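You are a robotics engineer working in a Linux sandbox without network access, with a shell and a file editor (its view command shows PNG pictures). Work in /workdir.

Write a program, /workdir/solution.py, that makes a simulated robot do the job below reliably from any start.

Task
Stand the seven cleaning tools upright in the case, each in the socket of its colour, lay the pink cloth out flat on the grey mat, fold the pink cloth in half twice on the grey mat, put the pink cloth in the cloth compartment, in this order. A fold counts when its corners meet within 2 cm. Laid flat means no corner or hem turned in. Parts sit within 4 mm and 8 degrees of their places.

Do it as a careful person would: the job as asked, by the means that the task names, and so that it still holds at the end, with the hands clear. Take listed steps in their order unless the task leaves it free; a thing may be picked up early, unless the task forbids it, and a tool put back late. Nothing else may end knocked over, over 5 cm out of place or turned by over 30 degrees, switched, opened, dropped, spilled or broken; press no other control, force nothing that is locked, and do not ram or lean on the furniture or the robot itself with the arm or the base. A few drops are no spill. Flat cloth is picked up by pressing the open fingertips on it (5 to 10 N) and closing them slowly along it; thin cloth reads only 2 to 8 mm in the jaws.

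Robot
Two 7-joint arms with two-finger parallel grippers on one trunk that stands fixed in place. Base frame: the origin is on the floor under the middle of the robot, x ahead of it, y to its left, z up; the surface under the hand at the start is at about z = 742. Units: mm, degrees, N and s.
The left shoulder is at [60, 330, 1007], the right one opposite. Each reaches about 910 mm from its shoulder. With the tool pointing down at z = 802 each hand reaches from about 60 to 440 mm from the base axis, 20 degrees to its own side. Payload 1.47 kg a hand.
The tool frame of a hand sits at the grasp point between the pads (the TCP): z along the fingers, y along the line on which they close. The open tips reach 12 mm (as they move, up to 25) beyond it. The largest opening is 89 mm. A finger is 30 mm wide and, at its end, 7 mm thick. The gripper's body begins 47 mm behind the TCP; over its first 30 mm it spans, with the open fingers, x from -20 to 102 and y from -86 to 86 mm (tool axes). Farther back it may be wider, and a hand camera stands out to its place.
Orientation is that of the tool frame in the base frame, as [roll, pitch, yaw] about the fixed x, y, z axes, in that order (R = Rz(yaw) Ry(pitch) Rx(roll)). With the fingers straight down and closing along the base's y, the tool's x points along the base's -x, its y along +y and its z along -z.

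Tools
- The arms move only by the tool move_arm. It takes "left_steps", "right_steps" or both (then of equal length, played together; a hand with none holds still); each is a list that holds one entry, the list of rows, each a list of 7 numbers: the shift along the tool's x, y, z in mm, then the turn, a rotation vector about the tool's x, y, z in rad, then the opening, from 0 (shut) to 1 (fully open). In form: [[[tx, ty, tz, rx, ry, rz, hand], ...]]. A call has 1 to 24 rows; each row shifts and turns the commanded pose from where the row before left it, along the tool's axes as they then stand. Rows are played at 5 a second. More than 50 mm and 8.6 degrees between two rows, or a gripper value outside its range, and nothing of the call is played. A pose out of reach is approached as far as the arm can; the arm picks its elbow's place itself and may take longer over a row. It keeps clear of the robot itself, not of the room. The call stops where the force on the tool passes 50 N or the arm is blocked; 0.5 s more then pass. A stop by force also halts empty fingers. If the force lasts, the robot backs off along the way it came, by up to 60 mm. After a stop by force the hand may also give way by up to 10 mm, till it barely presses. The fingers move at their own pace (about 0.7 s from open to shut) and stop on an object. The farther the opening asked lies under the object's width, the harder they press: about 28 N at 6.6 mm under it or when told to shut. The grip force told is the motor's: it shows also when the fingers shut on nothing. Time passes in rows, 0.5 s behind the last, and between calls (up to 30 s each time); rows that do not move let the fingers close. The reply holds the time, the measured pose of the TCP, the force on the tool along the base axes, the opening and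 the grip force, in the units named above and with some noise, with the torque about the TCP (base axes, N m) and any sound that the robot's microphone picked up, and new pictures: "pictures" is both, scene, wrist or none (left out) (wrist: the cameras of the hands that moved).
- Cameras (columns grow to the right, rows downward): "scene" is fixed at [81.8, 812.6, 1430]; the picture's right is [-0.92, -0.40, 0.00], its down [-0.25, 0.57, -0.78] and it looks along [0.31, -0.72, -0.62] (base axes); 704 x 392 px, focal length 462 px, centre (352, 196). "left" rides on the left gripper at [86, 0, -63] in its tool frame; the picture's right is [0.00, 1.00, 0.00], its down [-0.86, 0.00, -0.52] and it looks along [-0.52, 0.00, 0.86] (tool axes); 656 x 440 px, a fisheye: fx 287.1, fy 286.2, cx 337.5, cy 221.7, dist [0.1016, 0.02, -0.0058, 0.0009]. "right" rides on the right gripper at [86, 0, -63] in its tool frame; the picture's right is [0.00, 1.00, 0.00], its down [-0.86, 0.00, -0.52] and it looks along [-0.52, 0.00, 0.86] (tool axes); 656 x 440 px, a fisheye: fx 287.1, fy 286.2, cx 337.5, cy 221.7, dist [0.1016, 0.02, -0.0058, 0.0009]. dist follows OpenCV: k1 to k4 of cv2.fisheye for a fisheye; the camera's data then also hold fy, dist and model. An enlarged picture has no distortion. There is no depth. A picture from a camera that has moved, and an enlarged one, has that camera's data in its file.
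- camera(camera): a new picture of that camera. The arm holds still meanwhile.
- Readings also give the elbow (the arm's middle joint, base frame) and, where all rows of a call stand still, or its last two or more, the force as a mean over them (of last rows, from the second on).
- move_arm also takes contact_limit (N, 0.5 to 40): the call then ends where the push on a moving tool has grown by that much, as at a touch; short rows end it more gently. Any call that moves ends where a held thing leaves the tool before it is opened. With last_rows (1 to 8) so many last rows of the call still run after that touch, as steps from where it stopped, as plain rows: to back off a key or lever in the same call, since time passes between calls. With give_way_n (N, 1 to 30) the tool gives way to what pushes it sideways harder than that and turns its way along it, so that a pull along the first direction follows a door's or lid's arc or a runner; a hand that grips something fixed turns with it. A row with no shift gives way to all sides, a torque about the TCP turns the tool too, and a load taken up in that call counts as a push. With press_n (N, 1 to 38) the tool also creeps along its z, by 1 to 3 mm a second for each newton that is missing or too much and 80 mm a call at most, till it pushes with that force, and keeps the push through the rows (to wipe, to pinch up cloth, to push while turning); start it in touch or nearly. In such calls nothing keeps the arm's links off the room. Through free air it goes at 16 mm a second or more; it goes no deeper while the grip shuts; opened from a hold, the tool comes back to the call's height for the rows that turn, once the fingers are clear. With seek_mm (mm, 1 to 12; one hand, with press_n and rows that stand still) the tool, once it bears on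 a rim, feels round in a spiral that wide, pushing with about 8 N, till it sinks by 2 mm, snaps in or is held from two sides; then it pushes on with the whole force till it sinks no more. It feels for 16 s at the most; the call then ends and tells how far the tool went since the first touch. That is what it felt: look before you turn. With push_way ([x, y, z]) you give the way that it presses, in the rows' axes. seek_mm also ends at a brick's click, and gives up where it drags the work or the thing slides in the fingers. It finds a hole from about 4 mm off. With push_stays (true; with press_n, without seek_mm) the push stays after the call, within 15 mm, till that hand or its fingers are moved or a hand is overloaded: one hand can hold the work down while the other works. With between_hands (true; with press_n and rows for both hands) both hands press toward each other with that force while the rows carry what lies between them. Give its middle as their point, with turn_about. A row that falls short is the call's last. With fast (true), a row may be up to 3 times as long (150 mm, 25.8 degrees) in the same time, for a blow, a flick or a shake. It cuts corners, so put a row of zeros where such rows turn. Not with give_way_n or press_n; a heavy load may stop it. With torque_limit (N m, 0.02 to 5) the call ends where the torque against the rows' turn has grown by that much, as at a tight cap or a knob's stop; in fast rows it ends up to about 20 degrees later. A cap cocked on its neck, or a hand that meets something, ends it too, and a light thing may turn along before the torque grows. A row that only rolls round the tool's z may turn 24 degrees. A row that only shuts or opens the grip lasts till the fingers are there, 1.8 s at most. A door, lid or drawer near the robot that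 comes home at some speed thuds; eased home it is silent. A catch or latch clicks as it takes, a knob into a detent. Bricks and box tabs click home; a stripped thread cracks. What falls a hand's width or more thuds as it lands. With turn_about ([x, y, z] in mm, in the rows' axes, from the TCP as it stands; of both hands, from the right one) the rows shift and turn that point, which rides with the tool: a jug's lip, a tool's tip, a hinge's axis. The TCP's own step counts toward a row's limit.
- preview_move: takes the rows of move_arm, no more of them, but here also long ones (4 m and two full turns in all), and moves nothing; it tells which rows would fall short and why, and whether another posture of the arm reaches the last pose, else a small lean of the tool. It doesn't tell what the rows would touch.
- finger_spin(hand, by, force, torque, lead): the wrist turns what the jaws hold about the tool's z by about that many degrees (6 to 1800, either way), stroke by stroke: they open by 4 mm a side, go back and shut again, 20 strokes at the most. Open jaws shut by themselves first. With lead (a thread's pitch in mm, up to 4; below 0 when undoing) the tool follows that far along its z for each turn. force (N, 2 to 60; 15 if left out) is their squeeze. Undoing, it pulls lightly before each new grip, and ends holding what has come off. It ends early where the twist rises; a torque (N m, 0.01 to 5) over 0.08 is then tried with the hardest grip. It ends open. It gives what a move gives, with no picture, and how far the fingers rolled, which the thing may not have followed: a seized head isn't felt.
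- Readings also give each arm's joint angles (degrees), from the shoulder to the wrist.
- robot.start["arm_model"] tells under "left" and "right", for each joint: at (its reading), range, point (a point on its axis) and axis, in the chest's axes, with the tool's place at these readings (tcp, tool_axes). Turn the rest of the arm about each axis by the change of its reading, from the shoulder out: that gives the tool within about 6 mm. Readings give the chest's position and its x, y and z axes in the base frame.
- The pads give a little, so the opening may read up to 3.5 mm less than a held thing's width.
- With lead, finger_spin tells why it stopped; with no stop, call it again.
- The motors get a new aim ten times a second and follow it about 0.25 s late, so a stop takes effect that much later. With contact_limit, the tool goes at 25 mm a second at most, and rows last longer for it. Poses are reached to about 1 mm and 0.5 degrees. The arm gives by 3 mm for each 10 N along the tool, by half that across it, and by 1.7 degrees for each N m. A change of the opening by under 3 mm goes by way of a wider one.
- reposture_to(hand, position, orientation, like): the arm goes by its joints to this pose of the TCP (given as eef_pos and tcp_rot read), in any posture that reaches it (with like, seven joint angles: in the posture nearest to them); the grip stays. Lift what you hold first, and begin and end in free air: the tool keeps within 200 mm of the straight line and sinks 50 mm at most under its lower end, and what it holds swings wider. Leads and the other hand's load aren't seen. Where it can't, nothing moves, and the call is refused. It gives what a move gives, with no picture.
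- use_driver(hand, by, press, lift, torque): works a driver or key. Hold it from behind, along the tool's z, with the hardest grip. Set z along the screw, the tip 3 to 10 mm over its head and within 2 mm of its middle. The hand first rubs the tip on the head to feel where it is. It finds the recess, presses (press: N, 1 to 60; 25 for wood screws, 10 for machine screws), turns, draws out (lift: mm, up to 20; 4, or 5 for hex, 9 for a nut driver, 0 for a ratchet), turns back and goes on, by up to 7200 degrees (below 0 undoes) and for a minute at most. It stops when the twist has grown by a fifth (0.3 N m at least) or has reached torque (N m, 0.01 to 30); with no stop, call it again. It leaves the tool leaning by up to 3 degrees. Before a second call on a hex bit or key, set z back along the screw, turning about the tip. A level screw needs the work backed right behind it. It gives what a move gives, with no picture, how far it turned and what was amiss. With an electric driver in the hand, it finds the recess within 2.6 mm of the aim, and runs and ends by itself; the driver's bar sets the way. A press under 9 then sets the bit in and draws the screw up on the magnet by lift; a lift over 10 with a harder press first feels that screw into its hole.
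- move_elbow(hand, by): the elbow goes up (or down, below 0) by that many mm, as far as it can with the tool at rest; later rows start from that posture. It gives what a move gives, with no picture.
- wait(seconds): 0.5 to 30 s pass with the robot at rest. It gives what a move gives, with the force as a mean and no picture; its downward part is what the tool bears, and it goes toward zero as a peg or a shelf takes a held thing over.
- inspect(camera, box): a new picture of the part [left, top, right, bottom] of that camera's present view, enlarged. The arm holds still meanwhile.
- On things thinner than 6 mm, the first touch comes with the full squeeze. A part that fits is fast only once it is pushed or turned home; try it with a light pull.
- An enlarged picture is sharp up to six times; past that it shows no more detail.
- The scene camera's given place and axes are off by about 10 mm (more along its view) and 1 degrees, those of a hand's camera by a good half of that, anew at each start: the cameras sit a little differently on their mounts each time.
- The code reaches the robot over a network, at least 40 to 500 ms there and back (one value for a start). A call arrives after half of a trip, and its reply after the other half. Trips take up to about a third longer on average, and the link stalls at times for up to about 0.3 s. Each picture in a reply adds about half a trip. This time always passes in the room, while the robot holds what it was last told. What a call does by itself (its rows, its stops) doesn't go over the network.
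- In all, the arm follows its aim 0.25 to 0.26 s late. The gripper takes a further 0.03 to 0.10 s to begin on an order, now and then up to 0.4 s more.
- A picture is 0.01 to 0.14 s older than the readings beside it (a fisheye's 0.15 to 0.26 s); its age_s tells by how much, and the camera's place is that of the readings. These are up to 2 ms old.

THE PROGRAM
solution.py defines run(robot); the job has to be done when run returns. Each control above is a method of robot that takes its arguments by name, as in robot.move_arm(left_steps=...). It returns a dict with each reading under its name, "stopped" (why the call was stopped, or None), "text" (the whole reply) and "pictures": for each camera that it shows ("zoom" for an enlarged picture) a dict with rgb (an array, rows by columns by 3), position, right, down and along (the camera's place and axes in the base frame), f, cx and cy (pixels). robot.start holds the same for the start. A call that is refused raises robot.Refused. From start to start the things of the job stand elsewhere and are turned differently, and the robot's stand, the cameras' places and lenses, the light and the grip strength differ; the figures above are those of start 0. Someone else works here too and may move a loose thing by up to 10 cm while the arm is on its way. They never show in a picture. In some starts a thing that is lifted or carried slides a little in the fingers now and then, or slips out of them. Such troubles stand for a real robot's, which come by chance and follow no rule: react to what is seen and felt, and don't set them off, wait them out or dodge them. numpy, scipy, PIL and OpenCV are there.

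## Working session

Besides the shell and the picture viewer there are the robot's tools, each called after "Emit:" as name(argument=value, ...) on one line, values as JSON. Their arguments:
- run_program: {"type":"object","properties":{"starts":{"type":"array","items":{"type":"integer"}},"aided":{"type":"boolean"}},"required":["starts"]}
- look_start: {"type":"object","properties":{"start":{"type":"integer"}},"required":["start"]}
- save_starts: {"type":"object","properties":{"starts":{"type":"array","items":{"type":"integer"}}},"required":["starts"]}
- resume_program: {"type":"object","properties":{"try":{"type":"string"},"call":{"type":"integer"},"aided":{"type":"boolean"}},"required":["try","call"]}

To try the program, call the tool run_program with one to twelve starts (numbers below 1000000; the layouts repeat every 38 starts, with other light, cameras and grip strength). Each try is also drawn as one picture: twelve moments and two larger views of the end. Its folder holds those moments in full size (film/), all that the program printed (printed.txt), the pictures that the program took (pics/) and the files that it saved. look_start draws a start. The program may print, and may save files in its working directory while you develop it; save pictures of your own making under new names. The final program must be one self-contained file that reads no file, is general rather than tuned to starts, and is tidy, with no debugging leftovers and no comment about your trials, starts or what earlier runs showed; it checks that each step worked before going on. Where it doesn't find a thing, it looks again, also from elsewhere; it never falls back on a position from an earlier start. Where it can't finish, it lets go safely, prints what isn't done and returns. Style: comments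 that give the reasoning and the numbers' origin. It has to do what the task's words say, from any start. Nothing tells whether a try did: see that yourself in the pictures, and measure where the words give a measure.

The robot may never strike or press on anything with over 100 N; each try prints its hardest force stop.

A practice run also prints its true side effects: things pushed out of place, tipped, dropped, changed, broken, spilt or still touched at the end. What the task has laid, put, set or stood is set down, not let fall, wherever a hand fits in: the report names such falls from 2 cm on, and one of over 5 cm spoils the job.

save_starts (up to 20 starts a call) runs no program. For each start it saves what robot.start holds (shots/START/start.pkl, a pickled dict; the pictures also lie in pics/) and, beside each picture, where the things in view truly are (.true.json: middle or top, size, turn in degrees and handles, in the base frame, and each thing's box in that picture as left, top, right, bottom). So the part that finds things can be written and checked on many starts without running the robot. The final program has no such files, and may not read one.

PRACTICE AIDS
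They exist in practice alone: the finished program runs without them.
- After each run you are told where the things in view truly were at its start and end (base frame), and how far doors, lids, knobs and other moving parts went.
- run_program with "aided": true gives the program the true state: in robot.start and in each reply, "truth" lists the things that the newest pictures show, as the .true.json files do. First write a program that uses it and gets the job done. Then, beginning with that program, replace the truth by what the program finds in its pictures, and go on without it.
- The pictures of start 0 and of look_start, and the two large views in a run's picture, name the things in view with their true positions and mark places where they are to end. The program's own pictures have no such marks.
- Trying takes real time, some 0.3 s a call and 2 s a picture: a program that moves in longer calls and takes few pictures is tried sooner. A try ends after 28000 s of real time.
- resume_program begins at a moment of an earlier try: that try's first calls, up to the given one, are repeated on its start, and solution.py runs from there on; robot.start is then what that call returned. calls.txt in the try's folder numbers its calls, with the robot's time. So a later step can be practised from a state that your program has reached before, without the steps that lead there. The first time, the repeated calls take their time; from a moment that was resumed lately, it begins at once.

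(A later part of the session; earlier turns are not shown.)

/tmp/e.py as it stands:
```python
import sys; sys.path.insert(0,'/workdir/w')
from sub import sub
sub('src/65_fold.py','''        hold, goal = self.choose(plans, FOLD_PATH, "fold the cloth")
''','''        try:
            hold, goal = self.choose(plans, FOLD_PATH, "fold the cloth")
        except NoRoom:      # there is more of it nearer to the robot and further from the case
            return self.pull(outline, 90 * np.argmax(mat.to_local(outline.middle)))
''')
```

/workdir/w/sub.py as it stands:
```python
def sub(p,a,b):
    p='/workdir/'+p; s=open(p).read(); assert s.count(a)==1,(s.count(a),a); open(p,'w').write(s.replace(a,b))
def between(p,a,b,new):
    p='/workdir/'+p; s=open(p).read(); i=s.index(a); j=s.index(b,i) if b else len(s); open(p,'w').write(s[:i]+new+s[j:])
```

```bash
cd /workdir && cat src/70_run.py && cat w/hooks.py && cat w/exp4.py && cat w/build.sh
```

```text
# ------------------------------------------------------------------------------------------
# The job
# ------------------------------------------------------------------------------------------
PATIENCE = REFOLD_TIME + 900        # s; without a setback the whole job takes 800


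def run(robot):
    troubles = Setback, robot.Refused

    def make_safe(let_go):
        for _ in range(3):
            try:
                return let_go()
            except troubles as trouble:
                print(f"While letting go: {trouble}")

    def persist(step, let_go, tries, until=np.inf):
        """Repeats a step, each time from a new look, till it tells that its work is done."""
        for _ in range(tries):
            try:
                if step():
                    return True
            except troubles as trouble:
                print(f"Setback: {trouble}")
                make_safe(let_go)
            if site.rig.elapsed > until:
                break
        return False

    site = Site(Rig(robot))
    packer, folder = Packer(site), Folder(site)
    packed = persist(site.survey, packer.let_go, 3) and persist(packer.step, packer.let_go, 14)
    stowed = packed and persist(folder.step, folder.let_go, 200, PATIENCE)
    # The cloth has been carried past the tools, so they get a last look.
    packed = persist(packer.step, packer.let_go, 4) if stowed else packed
    make_safe(packer.let_go)

    undone = [f"stand the {kind.name} in its socket" for kind in KINDS if not (packed or site.packed(kind))]
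    if not stowed:
        undone += ["lay the cloth out flat and fold it", "fold it a second time", "put it in its compartment"][len(folder.trails):]
    elif folder.flawed:
        undone.append("bring the folded cloth's corners within 2 cm of each other")
    print("Not done: " + "; ".join(undone) if undone else "The kit is packed.")
def keep(v,h,tag='p',**k):
    pickle.dump(dict(pic={k: x for k, x in v.picture.items() if k != 'rgb'}, png=cv2.imencode('.png', v.picture['rgb'])[1], position=v.position, axes=v.axes, white=v.white, tip=h.tip, yaw=h.pose.yaw, truth=ctruth(), **k), open(tag+'%04d.pkl' % _N[0], 'wb')); shot(v,tag)
_LAST=[None]; _HOLD=[None]; _BOOK=[None]
def rel(site,name,goal,hands=None):
    if hands:
        T=np.array([h.tip for h in hands]); sceneshot(site, np.r_[T+[100,100,30],T-[100,100,-30],at_height(T+[100,100,0],742),at_height(T-[100,100,0],742)])
    else: site.rig.robot.camera(camera='scene')
    C=ctruth(); log(name,'max',max(cspread()[0],default=0),np.c_[goal.to_local(C),C[:,2]-742].round().astype(int).tolist(),'top',TRUTH['pink cloth']['top_z']-742)
_pre(Handler,'lay',lambda s,hold,g,path:path==PACKET_PATH and (_HOLD.__setitem__(0,(hold,g)),rel(s.site,'hang',hold.frame,list(hold.poses))))
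_hook(Handler,'lay',lambda r,s,hold,g,path:path==FOLD_PATH and rel(s.site,'ONCE',g))
_hook(Folder,'fold_once',lambda r,s,o:rel(s.site,'FOLDED',s.site.mat))
_hook(Folder,'scoop',lambda r,s,h,p:(rel(s.site,'scooped %.1f'%h.gap,s.site.mat),shot(h.look())))
_hook(Folder,'fold_again',lambda r,s,o:rel(s.site,'FOLDED',s.site.mat))
_hook(Folder,'square_up',lambda r,s,o,c,g:r and rel(s.site,'squared',c))
_pre(Folder,'square_up',lambda s,o,c,g:rel(s.site,'unsquared',c))
def tipshot(h): pass
def _limit(s,*a):
    if _SIM[0]>LIMIT: raise TimeoutError
_pre(Folder,'spread',_limit); _pre(Folder,'draw_out',_limit)
LIMIT=9999
_hook(Folder,'pat',lambda r,s,h,fr,*a:a or rel(s.site,'PATTED',s.site.mat))
def _afar(v,rig,pts):
    if pts.ndim==2: return shot(v,'b')
    p=pts.reshape(-1,3); W=View(rig.robot.start['pictures']['scene'],np.zeros(6)); z=View(rig.enlarge('scene',W,level_grid(p.mean(0),120,742,120)),np.zeros(6))
    im=np.ascontiguousarray(z.picture['rgb'][...,::-1]); cv2.polylines(im,[z.project(pts[[0,0,-1,-1],[0,-1,-1,0]]).astype('i4')],True,(0,255,0)); cv2.imwrite('k%04d.png'%_N[0],im)
    h=min(rig.hands,key=lambda h:h.gap); log('TEST',sorted((h.pose.to_local(ctruth())-TIP).round().astype(int).tolist(),key=lambda p:-p[2]))
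_hook(Rig,'look_from_afar',_afar)
def tiplog(v,h,c,z):
    try: keep(v,h,'m' if z<744 else 'n',out=c.turn+180,z=z,at=c.middle); return 'true %d'%max(cspread()[0])
    except Exception as e: return ''
_run=run
def run(robot):
    try: _run(Spy(robot))
    except TimeoutError: log('TIME')
    except Exception: log(traceback.format_exc())
LIMIT=1000
#!/bin/bash
# build.sh            -> final solution.py (log lines stripped); build.sh dev [files] -> with logging hooks
cd /workdir; cat src/*.py > w/sol.py
if [ -z "$1" ]; then grep -v -E '^\s*(if .*: )?log\(' w/sol.py > solution.py; grep -n -E '\blog\(|terr\(|TRUTH' solution.py; else shift; cat w/sol.py w/dev.py "$@" > solution.py; fi
python3 w/names.py
(cd /tmp; python3 -c "import runpy; runpy.run_path(\"/workdir/solution.py\")")
```

```bash
cd /workdir && cat src/50_clothsee.py && cat w/t42.py
```

```text
# ------------------------------------------------------------------------------------------
# Seeing the cloth
# ------------------------------------------------------------------------------------------
OUTLINE_PITCH, TIP_PITCH = 0.5, 0.25
# A pinch leaves a crease. From this far off a corner on, the cloth's weight flattens it again;
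# nearer, the corner would stay turned up.
OFF_CORNER = 46.0


def pinkness(view):
    """Above 0 on the cloth. Red exceeds green there by a fifth of their sum or more, in light
    and in shade; unlike on the red and the purple tool, blue lies between the two."""
    red, green, blue = cv2.split(cv2.GaussianBlur(view.rgb, (0, 0), 0.7))
    excess = red - green
    return np.minimum.reduce([excess - 0.13 * (red + green) - 3,
                              4 * (blue - green - 0.06 * excess), 2 * (red - blue) + 0.3 * excess])


def corner_tips(view, grid):
    """Where the layers of a folded cloth end, on a fine grid whose x runs inward from their corner.
    The top layer fills the largest wedge that no edge crosses; others show where they jut out."""
    x, y, _ = np.moveaxis(level_grid(np.zeros(2), 22, 0, TIP_PITCH), -1, 0)
    disc = cv2.getStructuringElement(cv2.MORPH_ELLIPSE, (int(10 / TIP_PITCH) + 1,) * 2)
    pink = cv2.medianBlur(view.resample(pinkness(view), grid), 5) > 4
    light = np.log(view.resample(view.rgb.sum(axis=2), grid) + 30)
    plain = pink
    for along, across in ((x + y, x - y), (x - y, x + y)):
        # A hem makes a sharp step of 4 % or more; the wider kernel takes out gradual shading.
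        narrow, wide = (across * np.exp(-(along / 3.5) ** 2 - (across / width) ** 2) / width ** 3 for width in (0.85, 2))
        plain = plain & (np.abs(cv2.filter2D(light, -1, (narrow - wide) / (narrow - wide)[across > 0].sum())) < 0.04)
    wedges = cv2.filter2D(np.float32(~plain), -1, np.float32(np.abs(y) <= 0.7 * (x - 0.5))) * TIP_PITCH ** 2 < 2
    wedges[len(wedges) // 2, -1] = True
    # Cloth fills half of a disc round a point on its edge, and much less round a tip.
    solid = cv2.morphologyEx(pink.astype(np.float32), cv2.MORPH_CLOSE, disc)
    shares = cv2.filter2D(solid, -1, disc / disc.sum())
    inner = cv2.erode(np.float32(view.shows(grid)), disc, borderValue=0) * solid > 0
    tips = [np.argmin(np.argwhere(inner)[:, ::-1] @ toward(turn)) for turn in (-25, 0, 25) if inner.any()]
    return np.r_[grid[inner][tips], grid[inner & (shares < 0.39)], [grid[peak(wedges.T)[::-1]]]]


@dataclass
class Corner:
    """A sharp, jutting point of the cloth's outline."""
    along: float            # how far round the outline it is
    at: np.ndarray
    sides: np.ndarray       # unit vectors away from the point, forward and back along the outline
    runs: np.ndarray        # how far the outline keeps about straight along each of them
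    blunt: float            # how far the outline stays behind the point where the sides meet
    height: float

    @property
    def angle(self):
        return np.degrees(np.arccos(np.clip(self.sides[0] @ self.sides[1], -1, 1)))

    @property
    def promise(self):
        """From 0 to 1: how much this looks like one of the cloth's own corners, lying free.
        Those are sharp and square with straight hems, where a fold is rounded and raised."""
        return (np.exp(-((self.angle - 88) / 25) ** 2 - (self.blunt / 1.6) ** 2 - (self.height / 8) ** 2)
                * np.sqrt(np.prod(np.clip(self.runs / 45, 0, 1))))


class Outline:
    """The cloth's outline, anticlockwise, as it falls on the level z that the cloth lies on."""

    def __init__(self, points, z=MAT_Z):
        self.points, self.z = points, z
        self.heights = np.zeros(len(points))
        self.share = cv2.contourArea(points.astype(np.float32)) / CLOTH_SIZE ** 2
        self.middle = (points.min(axis=0) + points.max(axis=0)) / 2

    @classmethod
    def seen(cls, view, middle, half, z=MAT_Z):
        """The outline of the largest pink patch within half of middle, or None."""
        pitch = max(OUTLINE_PITCH, half / 600)
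        grid = level_grid(middle, half, z, pitch)
        pink = view.resample(pinkness(view), grid) > 0
        contours, _ = cv2.findContours(pink.astype(np.uint8), cv2.RETR_EXTERNAL, cv2.CHAIN_APPROX_NONE)
        contour = max(contours, key=cv2.contourArea, default=None)
        if contour is None or cv2.contourArea(contour) * pitch ** 2 < 0.05 * CLOTH_SIZE ** 2:
            return None
        if cv2.contourArea(contour, oriented=True) < 0:
            contour = contour[::-1]
        points = gaussian_filter1d(grid[contour[:, 0, 1], contour[:, 0, 0], :2], 1.0, axis=0, mode="wrap")
        way = np.r_[0, np.cumsum(length(np.diff(points, axis=0)))]
        even = np.arange(0, way[-1], OUTLINE_PITCH)
        return cls(np.stack([np.interp(even, way, column) for column in points.T], axis=1), z)

    def grown(self, margin):
        """The outline's points, that much further out, on its level."""
        forward = unit(np.roll(self.points, -6, axis=0) - np.roll(self.points, 6, axis=0))
        return at_height(self.points + margin * forward[:, ::-1] * [1, -1], self.z)

    def measure_heights(self, view, others):
        """Each point of the outline lies somewhere on its ray in the view that it came from:
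        no lower than where that ray first runs over pink in all the other views."""
        levels = np.arange(0.0, 41.0, 2.0)
        feet = self.grown(-1.5)
        rays = (view.position - feet) / (view.position[2] - self.z)
        points = feet + levels[:, None, None] * rays
        pink = np.all([(other.sample(pinkness(other), points) > 0) | ~other.shows(points) for other in others], axis=0)
        pink[-1] = True
        self.heights = levels[np.argmax(pink, axis=0)]

    def still_in(self, view):
        """Whether all the pink in a later view can belong to a cloth within this outline."""
        grid = level_grid(self.middle, 260, self.z, 4.0)
        pink = grid[view.resample(pinkness(view), grid) > 0]
        polygon = self.points[::8].astype(np.float32)
        # A heap is up to 60 mm high, so each ray is followed that far up.
        rays = (view.position - pink) / (view.position[2] - self.z)
        within = [any(cv2.pointPolygonTest(polygon, tuple((foot + height * ray)[:2]), True) > -8
                      for height in (0, 20, 40, 60)) for foot, ray in zip(pink[::7], rays[::7])]
        return len(within) > 10 and np.mean(within) > 0.93

    def _indices(self, along, start, stop):
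        steps = (along + np.arange(start, stop, np.sign(stop - start) * OUTLINE_PITCH)) / OUTLINE_PITCH
        return np.rint(steps).astype(int) % len(self.points)

    def _stretch(self, along, start, stop):
        """The outline from start to stop mm beyond a point on it (negative: before it)."""
        return self.points[self._indices(along, start, stop)]

    def corners_at(self, scale):
        """The outline's corners, best first, each judged by the stretch from a half to twice
        that far off on either side."""
        reach = int(scale / OUTLINE_PITCH)
        chords = (np.roll(self.points, -reach, axis=0) - self.points) @ [1, 1j]
        bend = np.degrees(np.angle(chords * np.roll(chords, reach).conj()))
        corners = []
        for index in np.flatnonzero((bend > 35) & (bend == maximum_filter1d(bend, 2 * reach, mode="wrap"))):
            along, anchors, sides, runs = index * OUTLINE_PITCH, [], [], []
            for way in (1, -1):
                far = self._stretch(along, way * scale / 2, way * 330)
                first, _, last = thirds = far[:reach // 2 * 3].reshape(3, -1, 2).mean(axis=1)
                # A hem may curve gently; it has ended where it has swerved by 30 degrees.
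                swerved = unit(far[reach:] - far[:-reach]) @ unit(last - first) < np.cos(np.radians(30))
                anchors.append(thirds.mean(axis=0))
                sides.append(unit(last - first))
                runs.append(scale + OUTLINE_PITCH * np.argmax(np.r_[swerved, True]))
            meet = anchors[0] + sides[0] * np.linalg.lstsq(np.c_[sides[0], -sides[1]], anchors[1] - anchors[0], rcond=None)[0][0]
            corners.append(Corner(along, self.points[index], np.array(sides), np.array(runs),
                                  length(self._stretch(along, -0.8 * scale, 0.8 * scale) - meet).min(),
                                  np.percentile(self.heights[self._indices(along, -14, 14)], 70)))
        return sorted(corners, key=lambda corner: -corner.promise)

    @cached_property
    def corners(self):
        return self.corners_at(5)

    @cached_property
    def broad_corners(self):
        """Those that are about square as a whole, whatever has become of their tips."""
        return [corner for corner in self.corners_at(24) if 50 < corner.angle < 125]

    def edge(self, along):
        """The frame at a point of the outline whose x points inward, and how unfit the edge is
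        there to be pinched: 0 where it is straight and on the ground, 1 where that is doubtful."""
        piece = self._stretch(along, -22, 22)
        frame = Frame(piece[22:-22].mean(axis=0), bearing(piece[-1] - piece[0]) + 90)
        return frame, np.ptp(frame.to_local(piece)[:, 0]) / 10 + self.heights[self._indices(along, -22, 22)].mean() / 12

    def off_corners(self, edge):
        return all(length(corner.at - edge.middle) > OFF_CORNER - 8 for corner in self.corners if corner.promise > 0.4)

    def hems(self):
        """Each pair of corners that a whole, fairly straight hem could join, in the outline's order."""
        for first, second in itertools.permutations(self.corners, 2):
            way = (second.along - first.along) % (len(self.points) * OUTLINE_PITCH)
            chord = length(second.at - first.at)
            if chord > CLOTH_SIZE - 25 and way < min(chord + 15, CLOTH_SIZE + 25):
                yield first, second

    @cached_property
    def quad(self):
        """The four corners, anticlockwise, in which lines along the sides of a flat or folded
        cloth meet."""
        box = cv2.boxPoints(cv2.minAreaRect(self.points.astype(np.float32)))
        quad = box[np.argsort([bearing(point - box.mean(axis=0)) for point in box])].astype(float)
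        for _ in range(2):
            normals, distances = [], []
            for start, end in zip(quad, np.roll(quad, -1, axis=0)):
                side = Frame((start + end) / 2, bearing(end - start))
                along, inward = side.to_local(self.points).T
                near = (np.abs(along) < 0.4 * length(end - start)) & (inward < side.to_local(self.middle)[1] / 2)
                slope, offset = np.polyfit(along[near], inward[near], 1) if near.sum() > 20 else (0, 0)
                normals.append(toward(side.turn + np.degrees(np.arctan(slope)) + 90))
                distances.append(normals[-1] @ side.to_base((0, offset)))
            quad = np.array([np.linalg.solve([normals[k - 1], normals[k]], [distances[k - 1], distances[k]])
                             for k in range(4)])
        return quad

    @property
    def sides(self):
        """The lengths of the quad's sides; side k runs from its corner k to the next."""
        return length(np.roll(self.quad, -1, axis=0) - self.quad)

    @property
    def missing(self):
        """How far the cloth stays behind each corner of the quad."""
        return cKDTree(self.points).query(self.quad)[0]

    def mid_side(self, k):
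        """The frame on the outline half way along a side of the quad, its x pointing across.
        What a hem lacks in length has gone into ridges, which show as kinks in the outline."""
        middles = (self.quad + np.roll(self.quad, -1, axis=0)) / 2
        frame = Frame(middles[k % 4], bearing(middles[(k + 2) % 4] - middles[k % 4]))
        inward, along = frame.to_local(self.points).T
        start, end = along[inward < 25].min(), along[inward < 25].max()
        stations = np.linspace(start + 20, end - 20, 35)
        edge = np.array([inward[np.abs(along - station) < 1].min() for station in stations])
        kinks = np.abs(np.diff(edge) - np.median(np.diff(edge))) ** 3 + 0.01
        lacking = np.clip(CLOTH_SIZE + 5 - (end - start), 0, 16) * (end - start > 1.5 * HALF)
        shift = lacking / 2 * np.average(np.repeat([-1, 1], 17), weights=kinks)
        return Frame(frame.to_base((edge[13:22].mean(), stations[17] + shift)), frame.turn)

    def side_before(self, turn):
        """The side of the quad from which the cloth extends with about that bearing."""
        return int(np.argmin((self.quad + np.roll(self.quad, -1, axis=0)) @ toward(turn)))


import sys,glob,pickle,re,os
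def log(*a): pass
exec(''.join(open(f).read() for f in sorted(glob.glob('/workdir/src/*.py'))))
np.set_printoptions(precision=0,suppress=True,linewidth=200)
mx=lambda P:length(P[:,None]-P).max()
rows=[]
for L in sorted(glob.glob('/workdir/runs/0[89]*/log.txt')+glob.glob('/workdir/runs/1*/log.txt')):
    for n in re.findall(r'^\[(\d+) \S+ stowed\?',open(L).read(),re.M):
        f=L[:-7]+'o%04d.pkl'%int(n)
        if not os.path.exists(f): continue
        d=pickle.load(open(f,'rb')); v=View(dict(d['pic'],rgb=cv2.imdecode(d['png'],1)),np.zeros(6)); v.position,v.axes=d['position'],d['axes']
        o=Outline.seen(v,d['middle'],160,752); C=d['truth']
        k=np.argmin(length(o.quad-np.median(C,0)[:2])); Q=np.roll(o.quad,-k,0); S=length(np.roll(Q,-1,0)-Q)
        out=[];inn=[]
        for a,b in zip(Q,np.roll(Q,-1,0)):
            al,iw=Frame((a+b)/2,bearing(b-a)).to_local(o.points).T; m=(abs(al)<length(b-a)/2-14)&(iw<50); out.append(-iw[m].min()); inn.append(iw[m].max())
        fr=Frame(Q.mean(0),bearing(Q.mean(0)-Q[0])-45); g=level_grid(np.zeros(2),92,752,1.0); g[...,:2]=fr.to_base(g[...,:2])
        im=np.ascontiguousarray(np.clip(v.resample(v.rgb,g),0,255).astype('u1')[...,::-1]); nm=L[14:-8].replace('start',''); cv2.putText(im,'%s %d'%(nm,mx(C)),(40,95),0,.45,(255,255,255),1)
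        rows.append((mx(C),nm,S,np.add(out,inn),o.share,im))
rows.sort(key=lambda r:r[0])
for r in rows: print('%3d'%r[0],r[1].ljust(8),r[2],r[3],'%.3f'%r[4])
I=[r[5] for r in rows]; I+=[0*I[0]]*(-len(I)%10); cv2.imwrite('/workdir/w/a.png',np.vstack([np.hstack(I[i:i+10]) for i in range(0,len(I),10)]))
```

```bash
cd /workdir && cat src/55_handling.py
```

```text
# ------------------------------------------------------------------------------------------
# Pinching cloth up, carrying it and laying it down
# ------------------------------------------------------------------------------------------
PINCH_GAP = 45.0    # from a narrower start, the pleat is too low to be held
FOLD_GAP = 58.0     # a taller pleat comes more evenly from both sides
HOVER = 55.0
PRESS, DRAW, TOUCH = 8.0, 5.0, 3.0      # N, to pinch the cloth, to slide it and to feel the ground
THINNEST = 0.7      # the fingers read under 0.3 mm on nothing and over 1 mm on cloth


def together(poses, rise=0.0, **options):
    """One leg of a move for several hands; a hand whose pose is None stays where it is."""
    return {hand: hand.to(pose and pose + rise * UP, **options)[hand] for hand, pose in poses.items()}


def within_reach(poses):
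    """These poses, each leaning as much more or less as its arm needs."""
    return {hand: hand.raised(pose, 0) for hand, pose in poses.items()}


def shortfall(poses):
    """By how many degrees in all the hands would miss the leans of these poses."""
    return sum(length(pose.lean - poses[hand].lean) for hand, pose in within_reach(poses).items())


def arm_clearance(poses, gap):
    """The room between the two hands and arms (55 mm in radius, elbows up) at these poses."""
    shapes = []
    for hand, pose in poses.items():
        back = pose.to_local(hand.shoulder)
        wrist = pose.to_base(at_height(WRIST_ASIDE * unit(back[:2]), -WRIST_BACK))
        span, out = length(wrist - hand.shoulder), unit(wrist - hand.shoulder)
        along = (UPPER_ARM ** 2 - FOREARM ** 2 + span ** 2) / (2 * span)
        elbow = hand.shoulder + along * out + np.sqrt(max(UPPER_ARM ** 2 - along ** 2, 0)) * unit(UP - out[2] * out)
        links = np.r_[np.linspace(pose.to_base(-WRIST_BACK * UP), wrist, 4), np.linspace(wrist, elbow, 14)]
        shapes.append([(pose.to_base(hand_points(hand, gap)[::3]), 0), (links, 55)])
    return min((cKDTree(a).query(b)[0].min() - radius_a - radius_b for arms in itertools.combinations(shapes, 2)
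                for (a, radius_a), (b, radius_b) in itertools.product(*arms)), default=np.inf)


def crowding(poses, gap=0.0):
    """A cost: 0 where the arms have ample room between them, and infinite where they have none."""
    room = arm_clearance(poses, gap)
    return max(40 - room, 0) / 10 if room > 15 else np.inf


def pleat_poses(edge, tilts, ground=MAT_Z):
    """(cost, pose) for the ways to pinch a pleat into an edge, closing along it. Tilted inward,
    the fingers stand on their outer corners, just within the edge; otherwise on the inner ones."""
    for (rank, tilt), side in itertools.product(enumerate(tilts), (1, -1)):
        corner, inside = (-15, 6) if tilt > 0 else (15, 26 + tilt / 3)
        yield rank, Pose.putting(np.array([side * corner, 0, finger_reach(PINCH_GAP)]),
                                 at_height(edge.to_base((inside, 0)), ground),
                                 edge.turn + 90 - 90 * side, tilt * toward(edge.turn))


@dataclass(frozen=True)
class Hold:
    """The hands' poses on the cloth, with a frame between them whose x points to where the
    cloth is to trail from them, and the share of a path's lean that there is room for."""
    frame: Frame
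    poses: dict
    leaning: float = 1.0

    def moved(self, frame):
        """The same hold in another frame, which it gets to by the shorter turn."""
        frame = Frame(frame.middle, wrap(frame.turn, self.frame.turn))
        return Hold(frame, {hand: pose.moved_with(self.frame, frame) for hand, pose in self.poses.items()}, self.leaning)

    def ideal(self, frame, back=0.0, height=0.0, lean=0.0):
        """The poses when the hold is back short of another frame and that much higher, with
        the fingers leaning toward the trailing cloth."""
        poses, turning = {}, swing(self.leaning * lean * toward(frame.turn)).as_matrix()
        for hand, pose in self.moved(frame).poses.items():
            tip, axes = pose.to_base(TIP) + at_height(back * toward(frame.turn), height), turning @ pose.axes
            poses[hand] = Pose.with_axes(tip - axes @ TIP, axes, pose.yaw)
            # One hand alone can turn the other way round instead.
            if len(self.poses) > 1 and abs(pose.yaw - hand.heading(tip)) > WRIST_TURN:
                raise Setback(f"the {hand.name} wrist can't turn that far")
        return poses

    def at(self, *station, **more):
        return within_reach(self.ideal(*station, **more))

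    @property
    def present(self):
        """Where the frame of a one-handed hold has been taken to by now."""
        (hand, pose), = self.poses.items()
        start, now = (Frame(each.to_base(TIP)[:2], each.yaw) for each in (pose, hand.pose))
        return Frame(now.to_base(start.to_local(self.frame.middle)), self.frame.turn + now.turn - start.turn)

    @property
    def width(self):
        return length(np.subtract(*(pose.to_base(TIP)[:2] for pose in self.poses.values())))

    def widened(self, by):
        """The same hold with each hand that much further from the middle."""
        middle = np.mean([pose.to_base(TIP) for pose in self.poses.values()], axis=0)
        return replace(self, poses={hand: pose + by * unit(at_height(pose.to_base(TIP) - middle, 0))
                                    for hand, pose in self.poses.items()})


class Handler:
    """The motions that all work on the cloth is made of."""

    def __init__(self, site):
        self.site, self.rig = site, site.rig
        self.missed_at = np.zeros(2)    # where the cloth last seemed to be gone from

    # -------------------------------------------------------------------------- planning
    def fits(self, poses, gap=0.0):
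        """Whether each hand, taken alone, has both reach and room at its pose."""
        return all(hand.reaches(pose) and abs(wrap(pose.yaw - hand.heading(pose.tcp))) <= WRIST_TURN - 14
                   and self.site.clearance((pose + 6 * UP).to_base(hand_points(hand, gap))) >= 5
                   for hand, pose in poses.items())

    def pinches(self, options, gap=FOLD_GAP):
        """(cost, poses) for the combinations of each hand's options that there is room for."""
        usable = [[(cost, hand, Pose(pose.tcp, wrap(pose.yaw, hand.heading(pose.tcp)), pose.lean)) for cost, pose in choices
                   if self.holding(hand) or self.site.on_table(pose.to_base(TIP), 15) and hand.reaches(pose + 50 * UP)
                   and self.fits({hand: pose}, gap)][:6]
                  for hand, choices in options.items()]
        for combination in itertools.product(*usable):
            poses = {hand: pose for _, hand, pose in combination}
            cost = sum(cost + (wrap(pose.yaw - hand.heading(pose.tcp)) / 170) ** 4 for cost, hand, pose in combination)
            cost += crowding(poses, gap)
            hovering = {hand: pose + (0 if self.holding(hand) else HOVER) * UP for hand, pose in poses.items()}
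            if cost < np.inf and arm_clearance(hovering, gap) >= 5:
                yield cost, poses

    def place(self, turn, shape, stations, shift=(0, 0)):
        """The cost and the best frame with that turn for laying down a shape: on the mat, still
        well within it after a shift, and with each hand's stations in its easy reach. All of
        these are given in that frame."""
        mat, turned = self.site.mat, Frame(np.zeros(2), turn)
        middles = level_grid(mat.middle, 190, 0, 5).reshape(-1, 1, 3)[..., :2]
        laid, shifted = (mat.to_local(middles + turned.to_base(points)) for points in (shape, np.add(shape, shift)))
        cost = ((np.maximum(np.abs(laid) + 15 - MAT_SIZE / 2, 0) / 4) ** 2
                + (np.maximum(np.abs(shifted) + 35 - MAT_SIZE / 2, 0) / 25) ** 2).sum(axis=(1, 2))
        cost += length(shifted.mean(axis=1)) / 300
        for hand, points in stations.items():
            distance = length(middles + turned.to_base(points) - hand.shoulder[:2])
            cost += ((np.maximum(distance - 660, 0) / 50) ** 2 + (np.maximum(310 - distance, 0) / 25) ** 2).sum(axis=1)
        return cost.min(), Frame(middles[np.argmin(cost), 0], turn)

    def choose(self, plans, path, purpose):
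        """Hold and goal of the best (cost, hold, goal), counting the room along the path too."""
        least, best = np.inf, None
        plans = [(cost + 4 * (1 - leaning), replace(hold, leaning=leaning), goal)
                 for cost, hold, goal in plans for leaning in (1, 0.6, 0.2)]
        for cost, hold, goal in sorted(plans, key=lambda plan: plan[0]):
            if cost >= least:
                break
            with suppress(Setback):
                stations = [hold.at(goal, *station) for station in (path[0], *path[-2:])]
                cost += max(map(crowding, stations)) if all(map(self.fits, stations)) else np.inf
                if cost < least:
                    least, best = cost, (hold, goal)
        if best is None:
            raise NoRoom(f"there is no room to {purpose}")
        return best

    # -------------------------------------------------------------------------- moving
    def holding(self, hand):
        return hand.asked_gap < 1 and hand.gap > THINNEST

    def check_hold(self, hands):
        if not all(self.holding(hand) for hand in hands):
            raise Slipped("the cloth is not between the fingers")

    def hover(self, hold, outline, gap=PINCH_GAP):
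        """Brings the open hands over their places and makes sure that the cloth is still there."""
        hands = [hand for hand in self.rig.hands if hand in hold.poses and not self.holding(hand)]
        for hand in self.rig.hands:
            if hand not in hold.poses and not self.holding(hand):
                self.rig.rest(hand)
        # The hand that is over the mat goes first, and each comes in from its own side.
        for hand in sorted(hands, key=lambda hand: length(hand.tip[:2] - outline.middle)):
            self.site.travel(hand, hold.widened(15).at(hold.frame, height=HOVER + 15)[hand], gap)
        self.rig.settle()
        # If a new look has found it just where it was missed, it only looks different from here.
        confirmed = length(outline.middle - self.missed_at) < 5
        if len(hands) == len(hold.poses) and not (confirmed or outline.still_in(hands[-1].look())):
            self.missed_at = outline.middle
            raise Setback("the cloth is no longer where it was")
        return {hand: hold.poses[hand] for hand in hands}

    def press(self, poses, force):
        self.rig.move(together(poses, 30, stride=20), together(poses, 15, stride=15))
        self.rig.move(together(poses, 5, stride=10))
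        self.rig.move(together(dict.fromkeys(poses), rows=8), press_n=force)

    def pinch(self, poses):
        """Presses, closes the fingers slowly and lifts a little."""
        rig = self.rig
        self.press(poses, PRESS)
        for _ in range(6):
            # Cloth that buckles away between the closing fingers is reported as lost.
            with suppress(Slipped):
                rig.move(together(dict.fromkeys(poses), gap=0, rows=10), together(dict.fromkeys(poses), rows=2), press_n=PRESS)
                break
            for hand in poses:
                hand.asked_gap = hand.gap
        closed = {hand: hand.pose for hand in poses}
        rig.move(together(closed, 10, stride=5), together(closed, 30, stride=15))
        self.check_hold(poses)

    def hoist(self, hold, goal, back, height, over):
        """Lifts the cloth till it hangs, moving over it by that much so as not to drag it, and
        takes it to where laying it down begins."""
        start, end = hold.frame.to_base((over, 0)), goal.to_base((back, 0))
        frames = [Frame(start + share * (end - start), hold.frame.turn + share * (goal.turn - hold.frame.turn))
                  for share in np.linspace(0, 1, 6 if len(hold.poses) > 1 else 2)]
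        self.rig.move(together(hold.at(hold.frame, over / 2, height / 2), stride=25),
                      *(together(hold.at(frame, 0, height), stride=25) for frame in frames))
        self.check_hold(hold.poses)

    def stretch(self, hold, goal, back, height):
        """Moves the hands apart till the cloth between them is taut, and eases it a little."""
        if not self.rig.move(together(hold.widened(45).at(goal, back, height), stride=4), contact_limit=2):
            raise Slipped("the cloth did not come taut")
        taut = Hold(goal, {hand: hand.pose for hand in hold.poses})
        if taut.width < 2 / 3 * hold.width:
            raise Slipped("the hands hold the cloth too close together")
        hold = hold.widened((taut.width - hold.width - 4) / 2)
        self.rig.move(together(hold.at(goal, back, height)))
        return hold

    def lay(self, hold, goal, path):
        """Lets the cloth come to rest, then draws it down along the path."""
        rig = self.rig
        rig.move(together(hold.at(goal, *path[0]), stride=25), together(dict.fromkeys(hold.poses), rows=3))
        rig.move(*(together(hold.at(goal, *station), stride=np.clip(before[1] / 8, 10, 25))
                   for before, station in zip(path, path[1:])))
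        self.check_hold(hold.poses)

    def release(self, hands):
        """Opens the fingers a little and rises. Leaning fingers first draw out sideways, or the
        lower one would lift the cloth again."""
        poses, drawn = {hand: hand.pose + 6 * UP for hand in hands}, {}
        for hand, pose in poses.items():
            across = unit(at_height(pose.axes[:, 1], 0))
            drawn[hand] = hand.raised(pose + -75 * (pose.axes[:, 2] @ across) * across, 4)
        self.rig.move(together(poses, gap=20, rows=3), together(drawn, stride=10))
        self.rig.move(together({hand: hand.raised(pose, 80) for hand, pose in drawn.items()}, stride=25))

    def draw(self, hands, frame, ahead, apart):
        """Draws the cloth that trails from the frame along under the pressing fingers, which
        also move apart, and takes the hands off it."""
        def present():
            return Hold(frame, {hand: hand.pose for hand in hands})

        self.rig.move(together(present().widened(apart).at(frame, -ahead), stride=6), press_n=DRAW)
        self.rig.move(together(present().at(frame, height=20), stride=10), together(present().at(frame, height=95)))
```

```bash
cd /workdir && cat src/20_rig.py
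```

```text
# ------------------------------------------------------------------------------------------
# The robot
# ------------------------------------------------------------------------------------------
OPEN = 89.0
STRIDE = 48.0       # mm and degrees per row, just under the limits of move_arm
SWING = 8.3
ROWS_PER_CALL = 24
TIP = np.array([0.0, 0.0, 25.0])    # between the fingertips of a hand opened by up to 40 mm
# From the arm model: the last bend lies 247 mm behind the TCP and 76 mm off the tool's axis,
# and gets at most 649 mm from the shoulder. Near that end the arm is slow, so less is used.
WRIST_BACK, WRIST_ASIDE, ARM_LENGTH = 247.0, 76.0, 636.0
UPPER_ARM, FOREARM, ARM_FOLDED = 297.0, 352.0, 200.0
NEAREST = 250.0         # the hand meets its own arm when it comes much nearer to the shoulder
WRIST_TURN = 160.0      # the last joint turns 175 degrees either way; the elbow's swing uses some
EASY_POSTURE = (-20, -27, 0, 130, 0, 75, 0)     # elbow up, wrist mid-range


class Hand:
    """One arm with its gripper and camera."""

    def __init__(self, rig, name, side):
        self.rig, self.name, self.side = rig, name, side
        self.shoulder = np.array([60.0, 330.0 * side, 1007.0])
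        self.asked_gap = OPEN
        self.mount, self.white = np.zeros(6), np.ones(3)
        view = View(rig.robot.start["pictures"][name], self.mount)
        self.camera_at = self.pose.to_local(view.position)
        self.camera_axes = view.axes @ self.pose.axes

    def reading(self, name):
        return self.rig.reply[f"{self.name}_{name}"]

    @property
    def gap(self):
        return self.reading("finger_gap")

    @property
    def pose(self):
        tcp = np.array(self.reading("eef_pos"), float)
        axes = Rotation.from_euler("xyz", self.reading("tcp_rot"), degrees=True).as_matrix()
        # The last joint tells how far the wrist is wound up from the arm's own direction.
        wound = self.heading(tcp) + self.side * self.reading("joint angles")[6]
        return Pose.with_axes(tcp, axes, wound)

    @property
    def tip(self):
        return self.pose.to_base(TIP)

    @property
    def wound_up(self):
        """Whether the shoulder has swung round the long way, which leaves it little travel."""
        lift, roll = self.reading("joint angles")[1:3]
        return lift < 0 and abs(roll) > 90

    @property
    def rest_pose(self):
        """High, near and on its own side: out of the other hand's way and view."""
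        return Pose(np.array([360.0, 500.0 * self.side, 1030.0]), 25.0 * self.side)

    def heading(self, point):
        return bearing(point[:2] - self.shoulder[:2])

    def reaches(self, pose, spare=0.0):
        back = pose.to_local(self.shoulder) + WRIST_BACK * UP
        span = np.hypot(back[2], length(back[:2]) - WRIST_ASIDE)
        wound = abs(wrap(pose.yaw - self.heading(pose.tcp)))
        # With the hand in line with the forearm the wrist would have to flip, so keep it bent.
        # The raised elbow makes the forearm up to 62 degrees steeper than the arm as a whole.
        bend = (np.degrees(np.arctan2(length(back[:2]) - WRIST_ASIDE, -back[2]))
                - np.interp(span, [200, 400, 600, 650], [62, 55, 28, 10]))
        clear = length((pose.to_base(-120 * UP) - self.shoulder)[:2]) >= NEAREST
        return ARM_FOLDED <= span <= ARM_LENGTH - spare and wound <= WRIST_TURN and bend >= 12 and clear

    def to(self, pose=None, gap=None, stride=STRIDE, rows=1):
        """One leg of a move. Those of the two hands are played together when joined by |."""
        return {self: (pose, gap, stride, rows)}

    def tip_pose(self, point, yaw, lean=(0.0, 0.0)):
        """The fingertips at point, with a lean as near to this one as the arm allows."""
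        for extra in sorted(range(-45, 91, 3), key=abs):
            pose = Pose.putting(TIP, point, yaw, lean + extra * toward(self.heading(point)))
            if self.reaches(pose):
                return pose
        raise Setback(f"the {self.name} hand can't reach {np.round(point)}")

    def near_pose(self, point):
        """The fingertips as near to that point, and turned as little, as the arm does with ease."""
        heading, distance = self.heading(point), np.clip(length((point - self.shoulder)[:2]), 330, 780)
        return self.tip_pose(at_height(self.shoulder[:2] + distance * toward(heading), point[2]),
                             heading + np.clip(wrap(self.pose.yaw - heading), -140, 140), np.clip(self.pose.lean, -15, 15))

    def raised(self, pose, by):
        """That pose higher up, leaning out further if the arm needs it."""
        return self.tip_pose(pose.to_base(TIP) + by * UP, pose.yaw, pose.lean)

    def view_pose(self, target, distance, slant=0.0, twist=0.0, above=14.0, aside=0.0):
        """A pose whose camera sees target from that distance, from slant degrees off the
        vertical on the shoulder's side (or as near to that as the arm gets) and aside to the right.
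        The target shows above the picture's middle, since the fingers fill the lower part."""
        heading = self.heading(target)
        sight = np.array([0, -np.sin(np.radians(above)), np.cos(np.radians(above))]) @ self.camera_axes
        upright = Pose(target, heading + twist).axes @ sight
        own_lean = np.degrees(np.arccos(-upright[2])) * unit(upright[:2])
        for further, angle in itertools.product((0, 50, 100, 150, 200),
                                                sorted(range(-36, 57, 4), key=lambda a: abs(a - slant))):
            pose = Pose.putting(self.camera_at + (distance + further) * sight, target, heading + twist,
                                angle * toward(heading) + aside * toward(heading + 90) - own_lean)
            if self.reaches(pose, spare=10):
                return pose
        raise Setback(f"the {self.name} hand can't get a view of {np.round(target)}")

    def look(self):
        return View(self.rig.robot.camera(camera=self.name)["pictures"][self.name], self.mount, self.white)

    def look_closely(self, points):
        """An enlarged picture that takes in these points, as far as they are in view."""
        pose = self.pose
        right, down, along = self.camera_axes @ pose.axes.T
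        whole = View(dict(self.rig.robot.start["pictures"][self.name], right=right, down=down,
                          along=along, position=pose.to_base(self.camera_at)), self.mount)
        return View(self.rig.enlarge(self.name, whole, points), self.mount, self.white)


class Rig:
    """Turns poses into the robot's rows and keeps its latest readings."""

    def __init__(self, robot):
        self.robot = robot
        self.reply = robot.start
        self.left, self.right = self.hands = Hand(self, "left", 1), Hand(self, "right", -1)

    @property
    def elapsed(self):
        return self.reply["time_s"] - self.robot.start["time_s"]

    def other(self, hand):
        return self.right if hand is self.left else self.left

    def enlarge(self, camera, whole, points):
        """A picture of the part of a camera's whole view that these points are in."""
        pixels = whole.project(points).reshape(-1, 2)
        low = np.clip(pixels.min(axis=0) - 4, 0, whole.size - 40)
        high = np.clip(pixels.max(axis=0) + 4, low + 39, whole.size - 1)
        return self.robot.inspect(camera=camera, box=[int(v) for v in (*low, *high)])["pictures"]["zoom"]

    def look_from_afar(self, points):
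        """The scene camera is not calibrated, so its pictures only serve to compare with each other."""
        whole = View(self.robot.start["pictures"]["scene"], np.zeros(6))
        return View(self.enlarge("scene", whole, points), np.zeros(6))

    def _rows(self, legs):
        """Rows for each hand that takes part, and the pose that each row ends in."""
        hands = [hand for hand in self.hands if any(hand in leg for leg in legs)]
        states = {hand: [np.r_[hand.pose.tcp, hand.pose.yaw, hand.pose.lean, hand.asked_gap]]
                  for hand in hands}
        for leg in legs:
            ends = {hand: states[hand][-1].copy() for hand in hands}
            count = 1
            for hand, (pose, gap, stride, rows) in leg.items():
                if pose is not None:
                    ends[hand][:6] = *pose.tcp, wrap(pose.yaw, hand.heading(pose.tcp)), *pose.lean
                if gap is not None:
                    ends[hand][6] = gap
                change = ends[hand] - states[hand][-1]
                count = max(count, rows, length(change[:3]) / stride,
                            (abs(change[3]) + length(change[4:6])) / SWING)
            for hand in hands:
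                states[hand] += list(np.linspace(states[hand][-1], ends[hand], int(np.ceil(count)) + 1)[1:])
        rows, poses = {}, {}
        for hand in hands:
            path = [Pose(state[:3], state[3], state[4:6]) for state in states[hand]]
            rows[hand] = [np.r_[a.to_local(b.tcp), Rotation.from_matrix(a.axes.T @ b.axes).as_rotvec(),
                                np.clip(state[6] / OPEN, 0, 1)].round(6).tolist()
                          for a, b, state in zip(path, path[1:], states[hand][1:])]
            poses[hand] = path[1:]
        return rows, poses

    def _raise_elbows(self, legs):
        """Move by move an elbow sags outward. Reaching out from there would wind the shoulder
        up to its stop, so the elbow is raised before a long move."""
        for hand in self.hands:
            goals = [leg[hand][0] for leg in legs if hand in leg and leg[hand][0]]
            lift, roll = np.radians(hand.reading("joint angles")[1:3])
            sag = np.degrees(np.arcsin(abs(np.sin(lift) * np.sin(roll))))
            if sag > 20 and not hand.wound_up and any(length(goal.tcp - hand.pose.tcp) > 100 for goal in goals):
                self.reply = self.robot.move_elbow(hand=hand.name, by=200)

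    def move(self, *legs, **options):
        """Plays the legs. Returns whether a touch (contact_limit) ended them early; any other
        early end is a Setback."""
        if not options:
            self._raise_elbows(legs)
        rows, poses = self._rows(legs)
        count = len(next(iter(rows.values())))
        # Rows go on from the commanded pose, which a loaded arm misses by up to 1 mm per N.
        leeway = {hand: 15 + length(np.array(hand.reading("force"))) for hand in rows}
        for first in range(0, count, ROWS_PER_CALL):
            last = min(first + ROWS_PER_CALL, count)
            steps = {f"{hand.name}_steps": [rows[hand][first:last]] for hand in rows}
            self.reply = self.robot.move_arm(**steps, **options)
            for hand in rows:
                hand.asked_gap = rows[hand][last - 1][6] * OPEN
            stopped = self.reply["stopped"]
            if stopped and ("as much as was asked" in stopped or "seek_mm" in options):
                return True
            if stopped:
                raise (Slipped if "left the tool" in stopped else Setback)(stopped)
            for hand in rows:
                # A row out of reach ends a call without a stop. Pressing moves the hand too.
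                if "press_n" not in options and length(hand.pose.tcp - poses[hand][last - 1].tcp) > leeway[hand]:
                    raise FellShort(f"the {hand.name} arm fell short")
        return False

    def settle(self):
        """The arm lags by 0.25 s and a picture is as old again, so wait before measuring."""
        self.reply = self.robot.wait(seconds=0.5)

    def untwist(self, hand, pose, posture=EASY_POSTURE):
        """Goes to a pose in free air, with the joints as near to that posture as they can be."""
        angles = Rotation.from_matrix(pose.axes).as_euler("xyz", degrees=True)
        self.reply = self.robot.reposture_to(hand=hand.name, position=pose.tcp.tolist(),
                                             orientation=angles.tolist(), like=list(posture))

    def rest(self, hand):
        """Takes an empty hand up and aside, and undoes any twist that its arm has gathered."""
        pose = hand.rest_pose
        if hand.pose.tcp[2] < 940:
            try:
                self.move(hand.to(hand.raised(hand.pose, 950 - hand.pose.tcp[2])))
            except FellShort:       # the other arm is overhead, so it first draws out from under it
                with suppress(FellShort):
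                    self.move(hand.to(hand.pose + at_height(-150 * toward(hand.heading(hand.tip)), 0), stride=25))
        twist = np.abs(np.subtract(hand.reading("joint angles"), EASY_POSTURE))[[0, 2, 4, 6]]
        if np.any(twist > [120, 90, 70, 130]):
            self.untwist(hand, pose)
        if length(hand.pose.tcp - pose.tcp) > 20 or hand.asked_gap < OPEN - 1:
            self.move(hand.to(pose, OPEN))
```

```bash
cd /workdir && cat w/e.py; echo ------; cat w/res.py; echo ------; cat w/cfgs.py | head -30; echo; grep -n "def cspread" -A8 w/dev.py; grep -n "def ctruth" -A6 w/dev.py
```

```text
def run(robot):
    site=resumed(robot,*cfg(robot)); f=Folder(site); rig=site.rig; hand=rig.left; case=site.case
    try:
        o=f.look(); f.trails=[180,90]; f.gathers=list(GATHERS); layers(site,'start',f.loose_corner(o))
        f.stow(o); o=f.tuck_in(); c=f.loose_corner(o); layers(site,'stowed',c); log('ST',o.sides,o.missing)
        if not f.square_up(o,c,CASE_FLOOR):
            fr=Frame(c.to_base((35,0)),c.turn+135); hold=f.fingertips(fr,CASE_FLOOR+5,((0,0),(-15,0)))
            f.press(f.hover(hold,o,0),DRAW); f.draw(hold.poses,fr,14,0); layers(site,'fanned',c)
            o=f.tuck_in(); c=f.loose_corner(o); layers(site,'fanned',c); f.square_up(o,c,CASE_FLOOR)
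        layers(site,'squared',c); log('ST',f.will_do(o,CASE_FLOOR))
        def stop(*a): raise TimeoutError
        _pre(Folder,'draw_out',lambda s,*a:stage(site,'high',[h for h in rig.hands if s.holding(h)],True))
        f.open_strip=stop; f.fetch()
    except Exception:
        log(traceback.format_exc())
------
def resumed(robot, mounts, mat, case):
    rig=Rig(Spy(robot)); site=Site(rig)
    for h,m in zip(rig.hands,mounts): h.mount=np.array(m)
    site.mat=Frame(np.array(mat,float),0); site.case=Frame(np.array(case[:2],float),case[2]); site.tools={k:site.socket(k) for k in KINDS}
    rig.robot.camera(camera='scene'); site.tools.update({k:Tool(k,at_height(TRUTH[k.name]['centre'],TRUTH[k.name]['foot_top_z'][0]),UP) for k in KINDS if k.name in TRUTH})
    return site
------
CFGS={605:([[-7.07, -4.42, -9.7, -0.27, 0.46, -0.1], [-1.23, -2.15, -1.1, -0.12, 0.36, 0.23]], [560.0, -155.0], [618.0, 244.0, -94.0]),
741:([[-0.43, -1.73, 4.53, -0.34, -0.32, 0.14], [1.87, 3.43, -2.78, -0.24, -0.18, 0.1]], [510.0, -155.0], [621.0, 272.0, -159.0]),
608:([[3.16, 4.57, -6.27, -0.17, -0.27, -0.03], [1.0, -3.99, -2.93, -0.59, 0.04, 0.47]], [510.0, -155.0], [567.0, 186.0, 16.0]),
733:([[-8.91, -2.18, -4.4, 0.67, 0.11, -0.07], [0.86, -0.39, 10.5, -0.03, 0.18, -0.58]], [510.0, -155.0], [613.0, 196.0, -111.0])}
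def cfg(robot): return CFGS[min(CFGS,key=lambda t:abs(t-robot.start['time_s']))]
_ORDER=[None]
def layers(site,name,goal):
    site.rig.robot.camera(camera='scene'); C=ctruth()
    if _ORDER[0] is None: _ORDER[0]=np.argsort(C[:,2])
    C=C[_ORDER[0]]; log('ST',name,max(cspread()[0]),np.c_[goal.to_local(C),C[:,2]-site.ground(C[:1])[0]].round().astype(int).tolist(),TRUTH['pink cloth']['top_z']-746)

85:def cspread():
86-    C = ctruth(); return sorted(int(length(a - b)) for a, b in itertools.combinations(C, 2) if length(a - b) < 120), (C[:, 2] - 742).tolist()
87-_hook(Handler, 'pinch', _after_pinch)
88-_pre(Handler, 'hover', _mark)
89-_hook(Outline, 'measure_heights', lambda r, o, *a: hasattr(o, '_dev') and _draw(o))
90-_hook(Handler, 'stretch', lambda r, s, h, *a: log('taut', *[length(np.subtract(*(p.to_base(TIP) for p in x.poses.values()))) for x in (h, r)]))
91-def stage(site, name, hands=None, pic=False):
92-    rig = site.rig; hands = hands or rig.hands
93-    if pic:
24:def ctruth():
25-    t = TRUTH.get('pink cloth'); return np.array(t['own_corners']) if t else np.zeros((0, 3))
26-_seen = Outline.seen.__func__
27-def _draw(o):
28-    view, middle, half, z, n, C = o._dev; pitch = half / 250
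29-    im = view.resample(view.rgb, level_grid(middle, half, z, pitch)); im = np.ascontiguousarray((255 * np.clip(im / 255,0,1) ** .75).astype('u1').transpose(1, 0, 2)[::-1, ::-1, ::-1])
30-    px = lambda p: tuple(np.rint(250 - (np.array(p)[:2] - middle[:2])[::-1] / pitch).astype(int).tolist())
```

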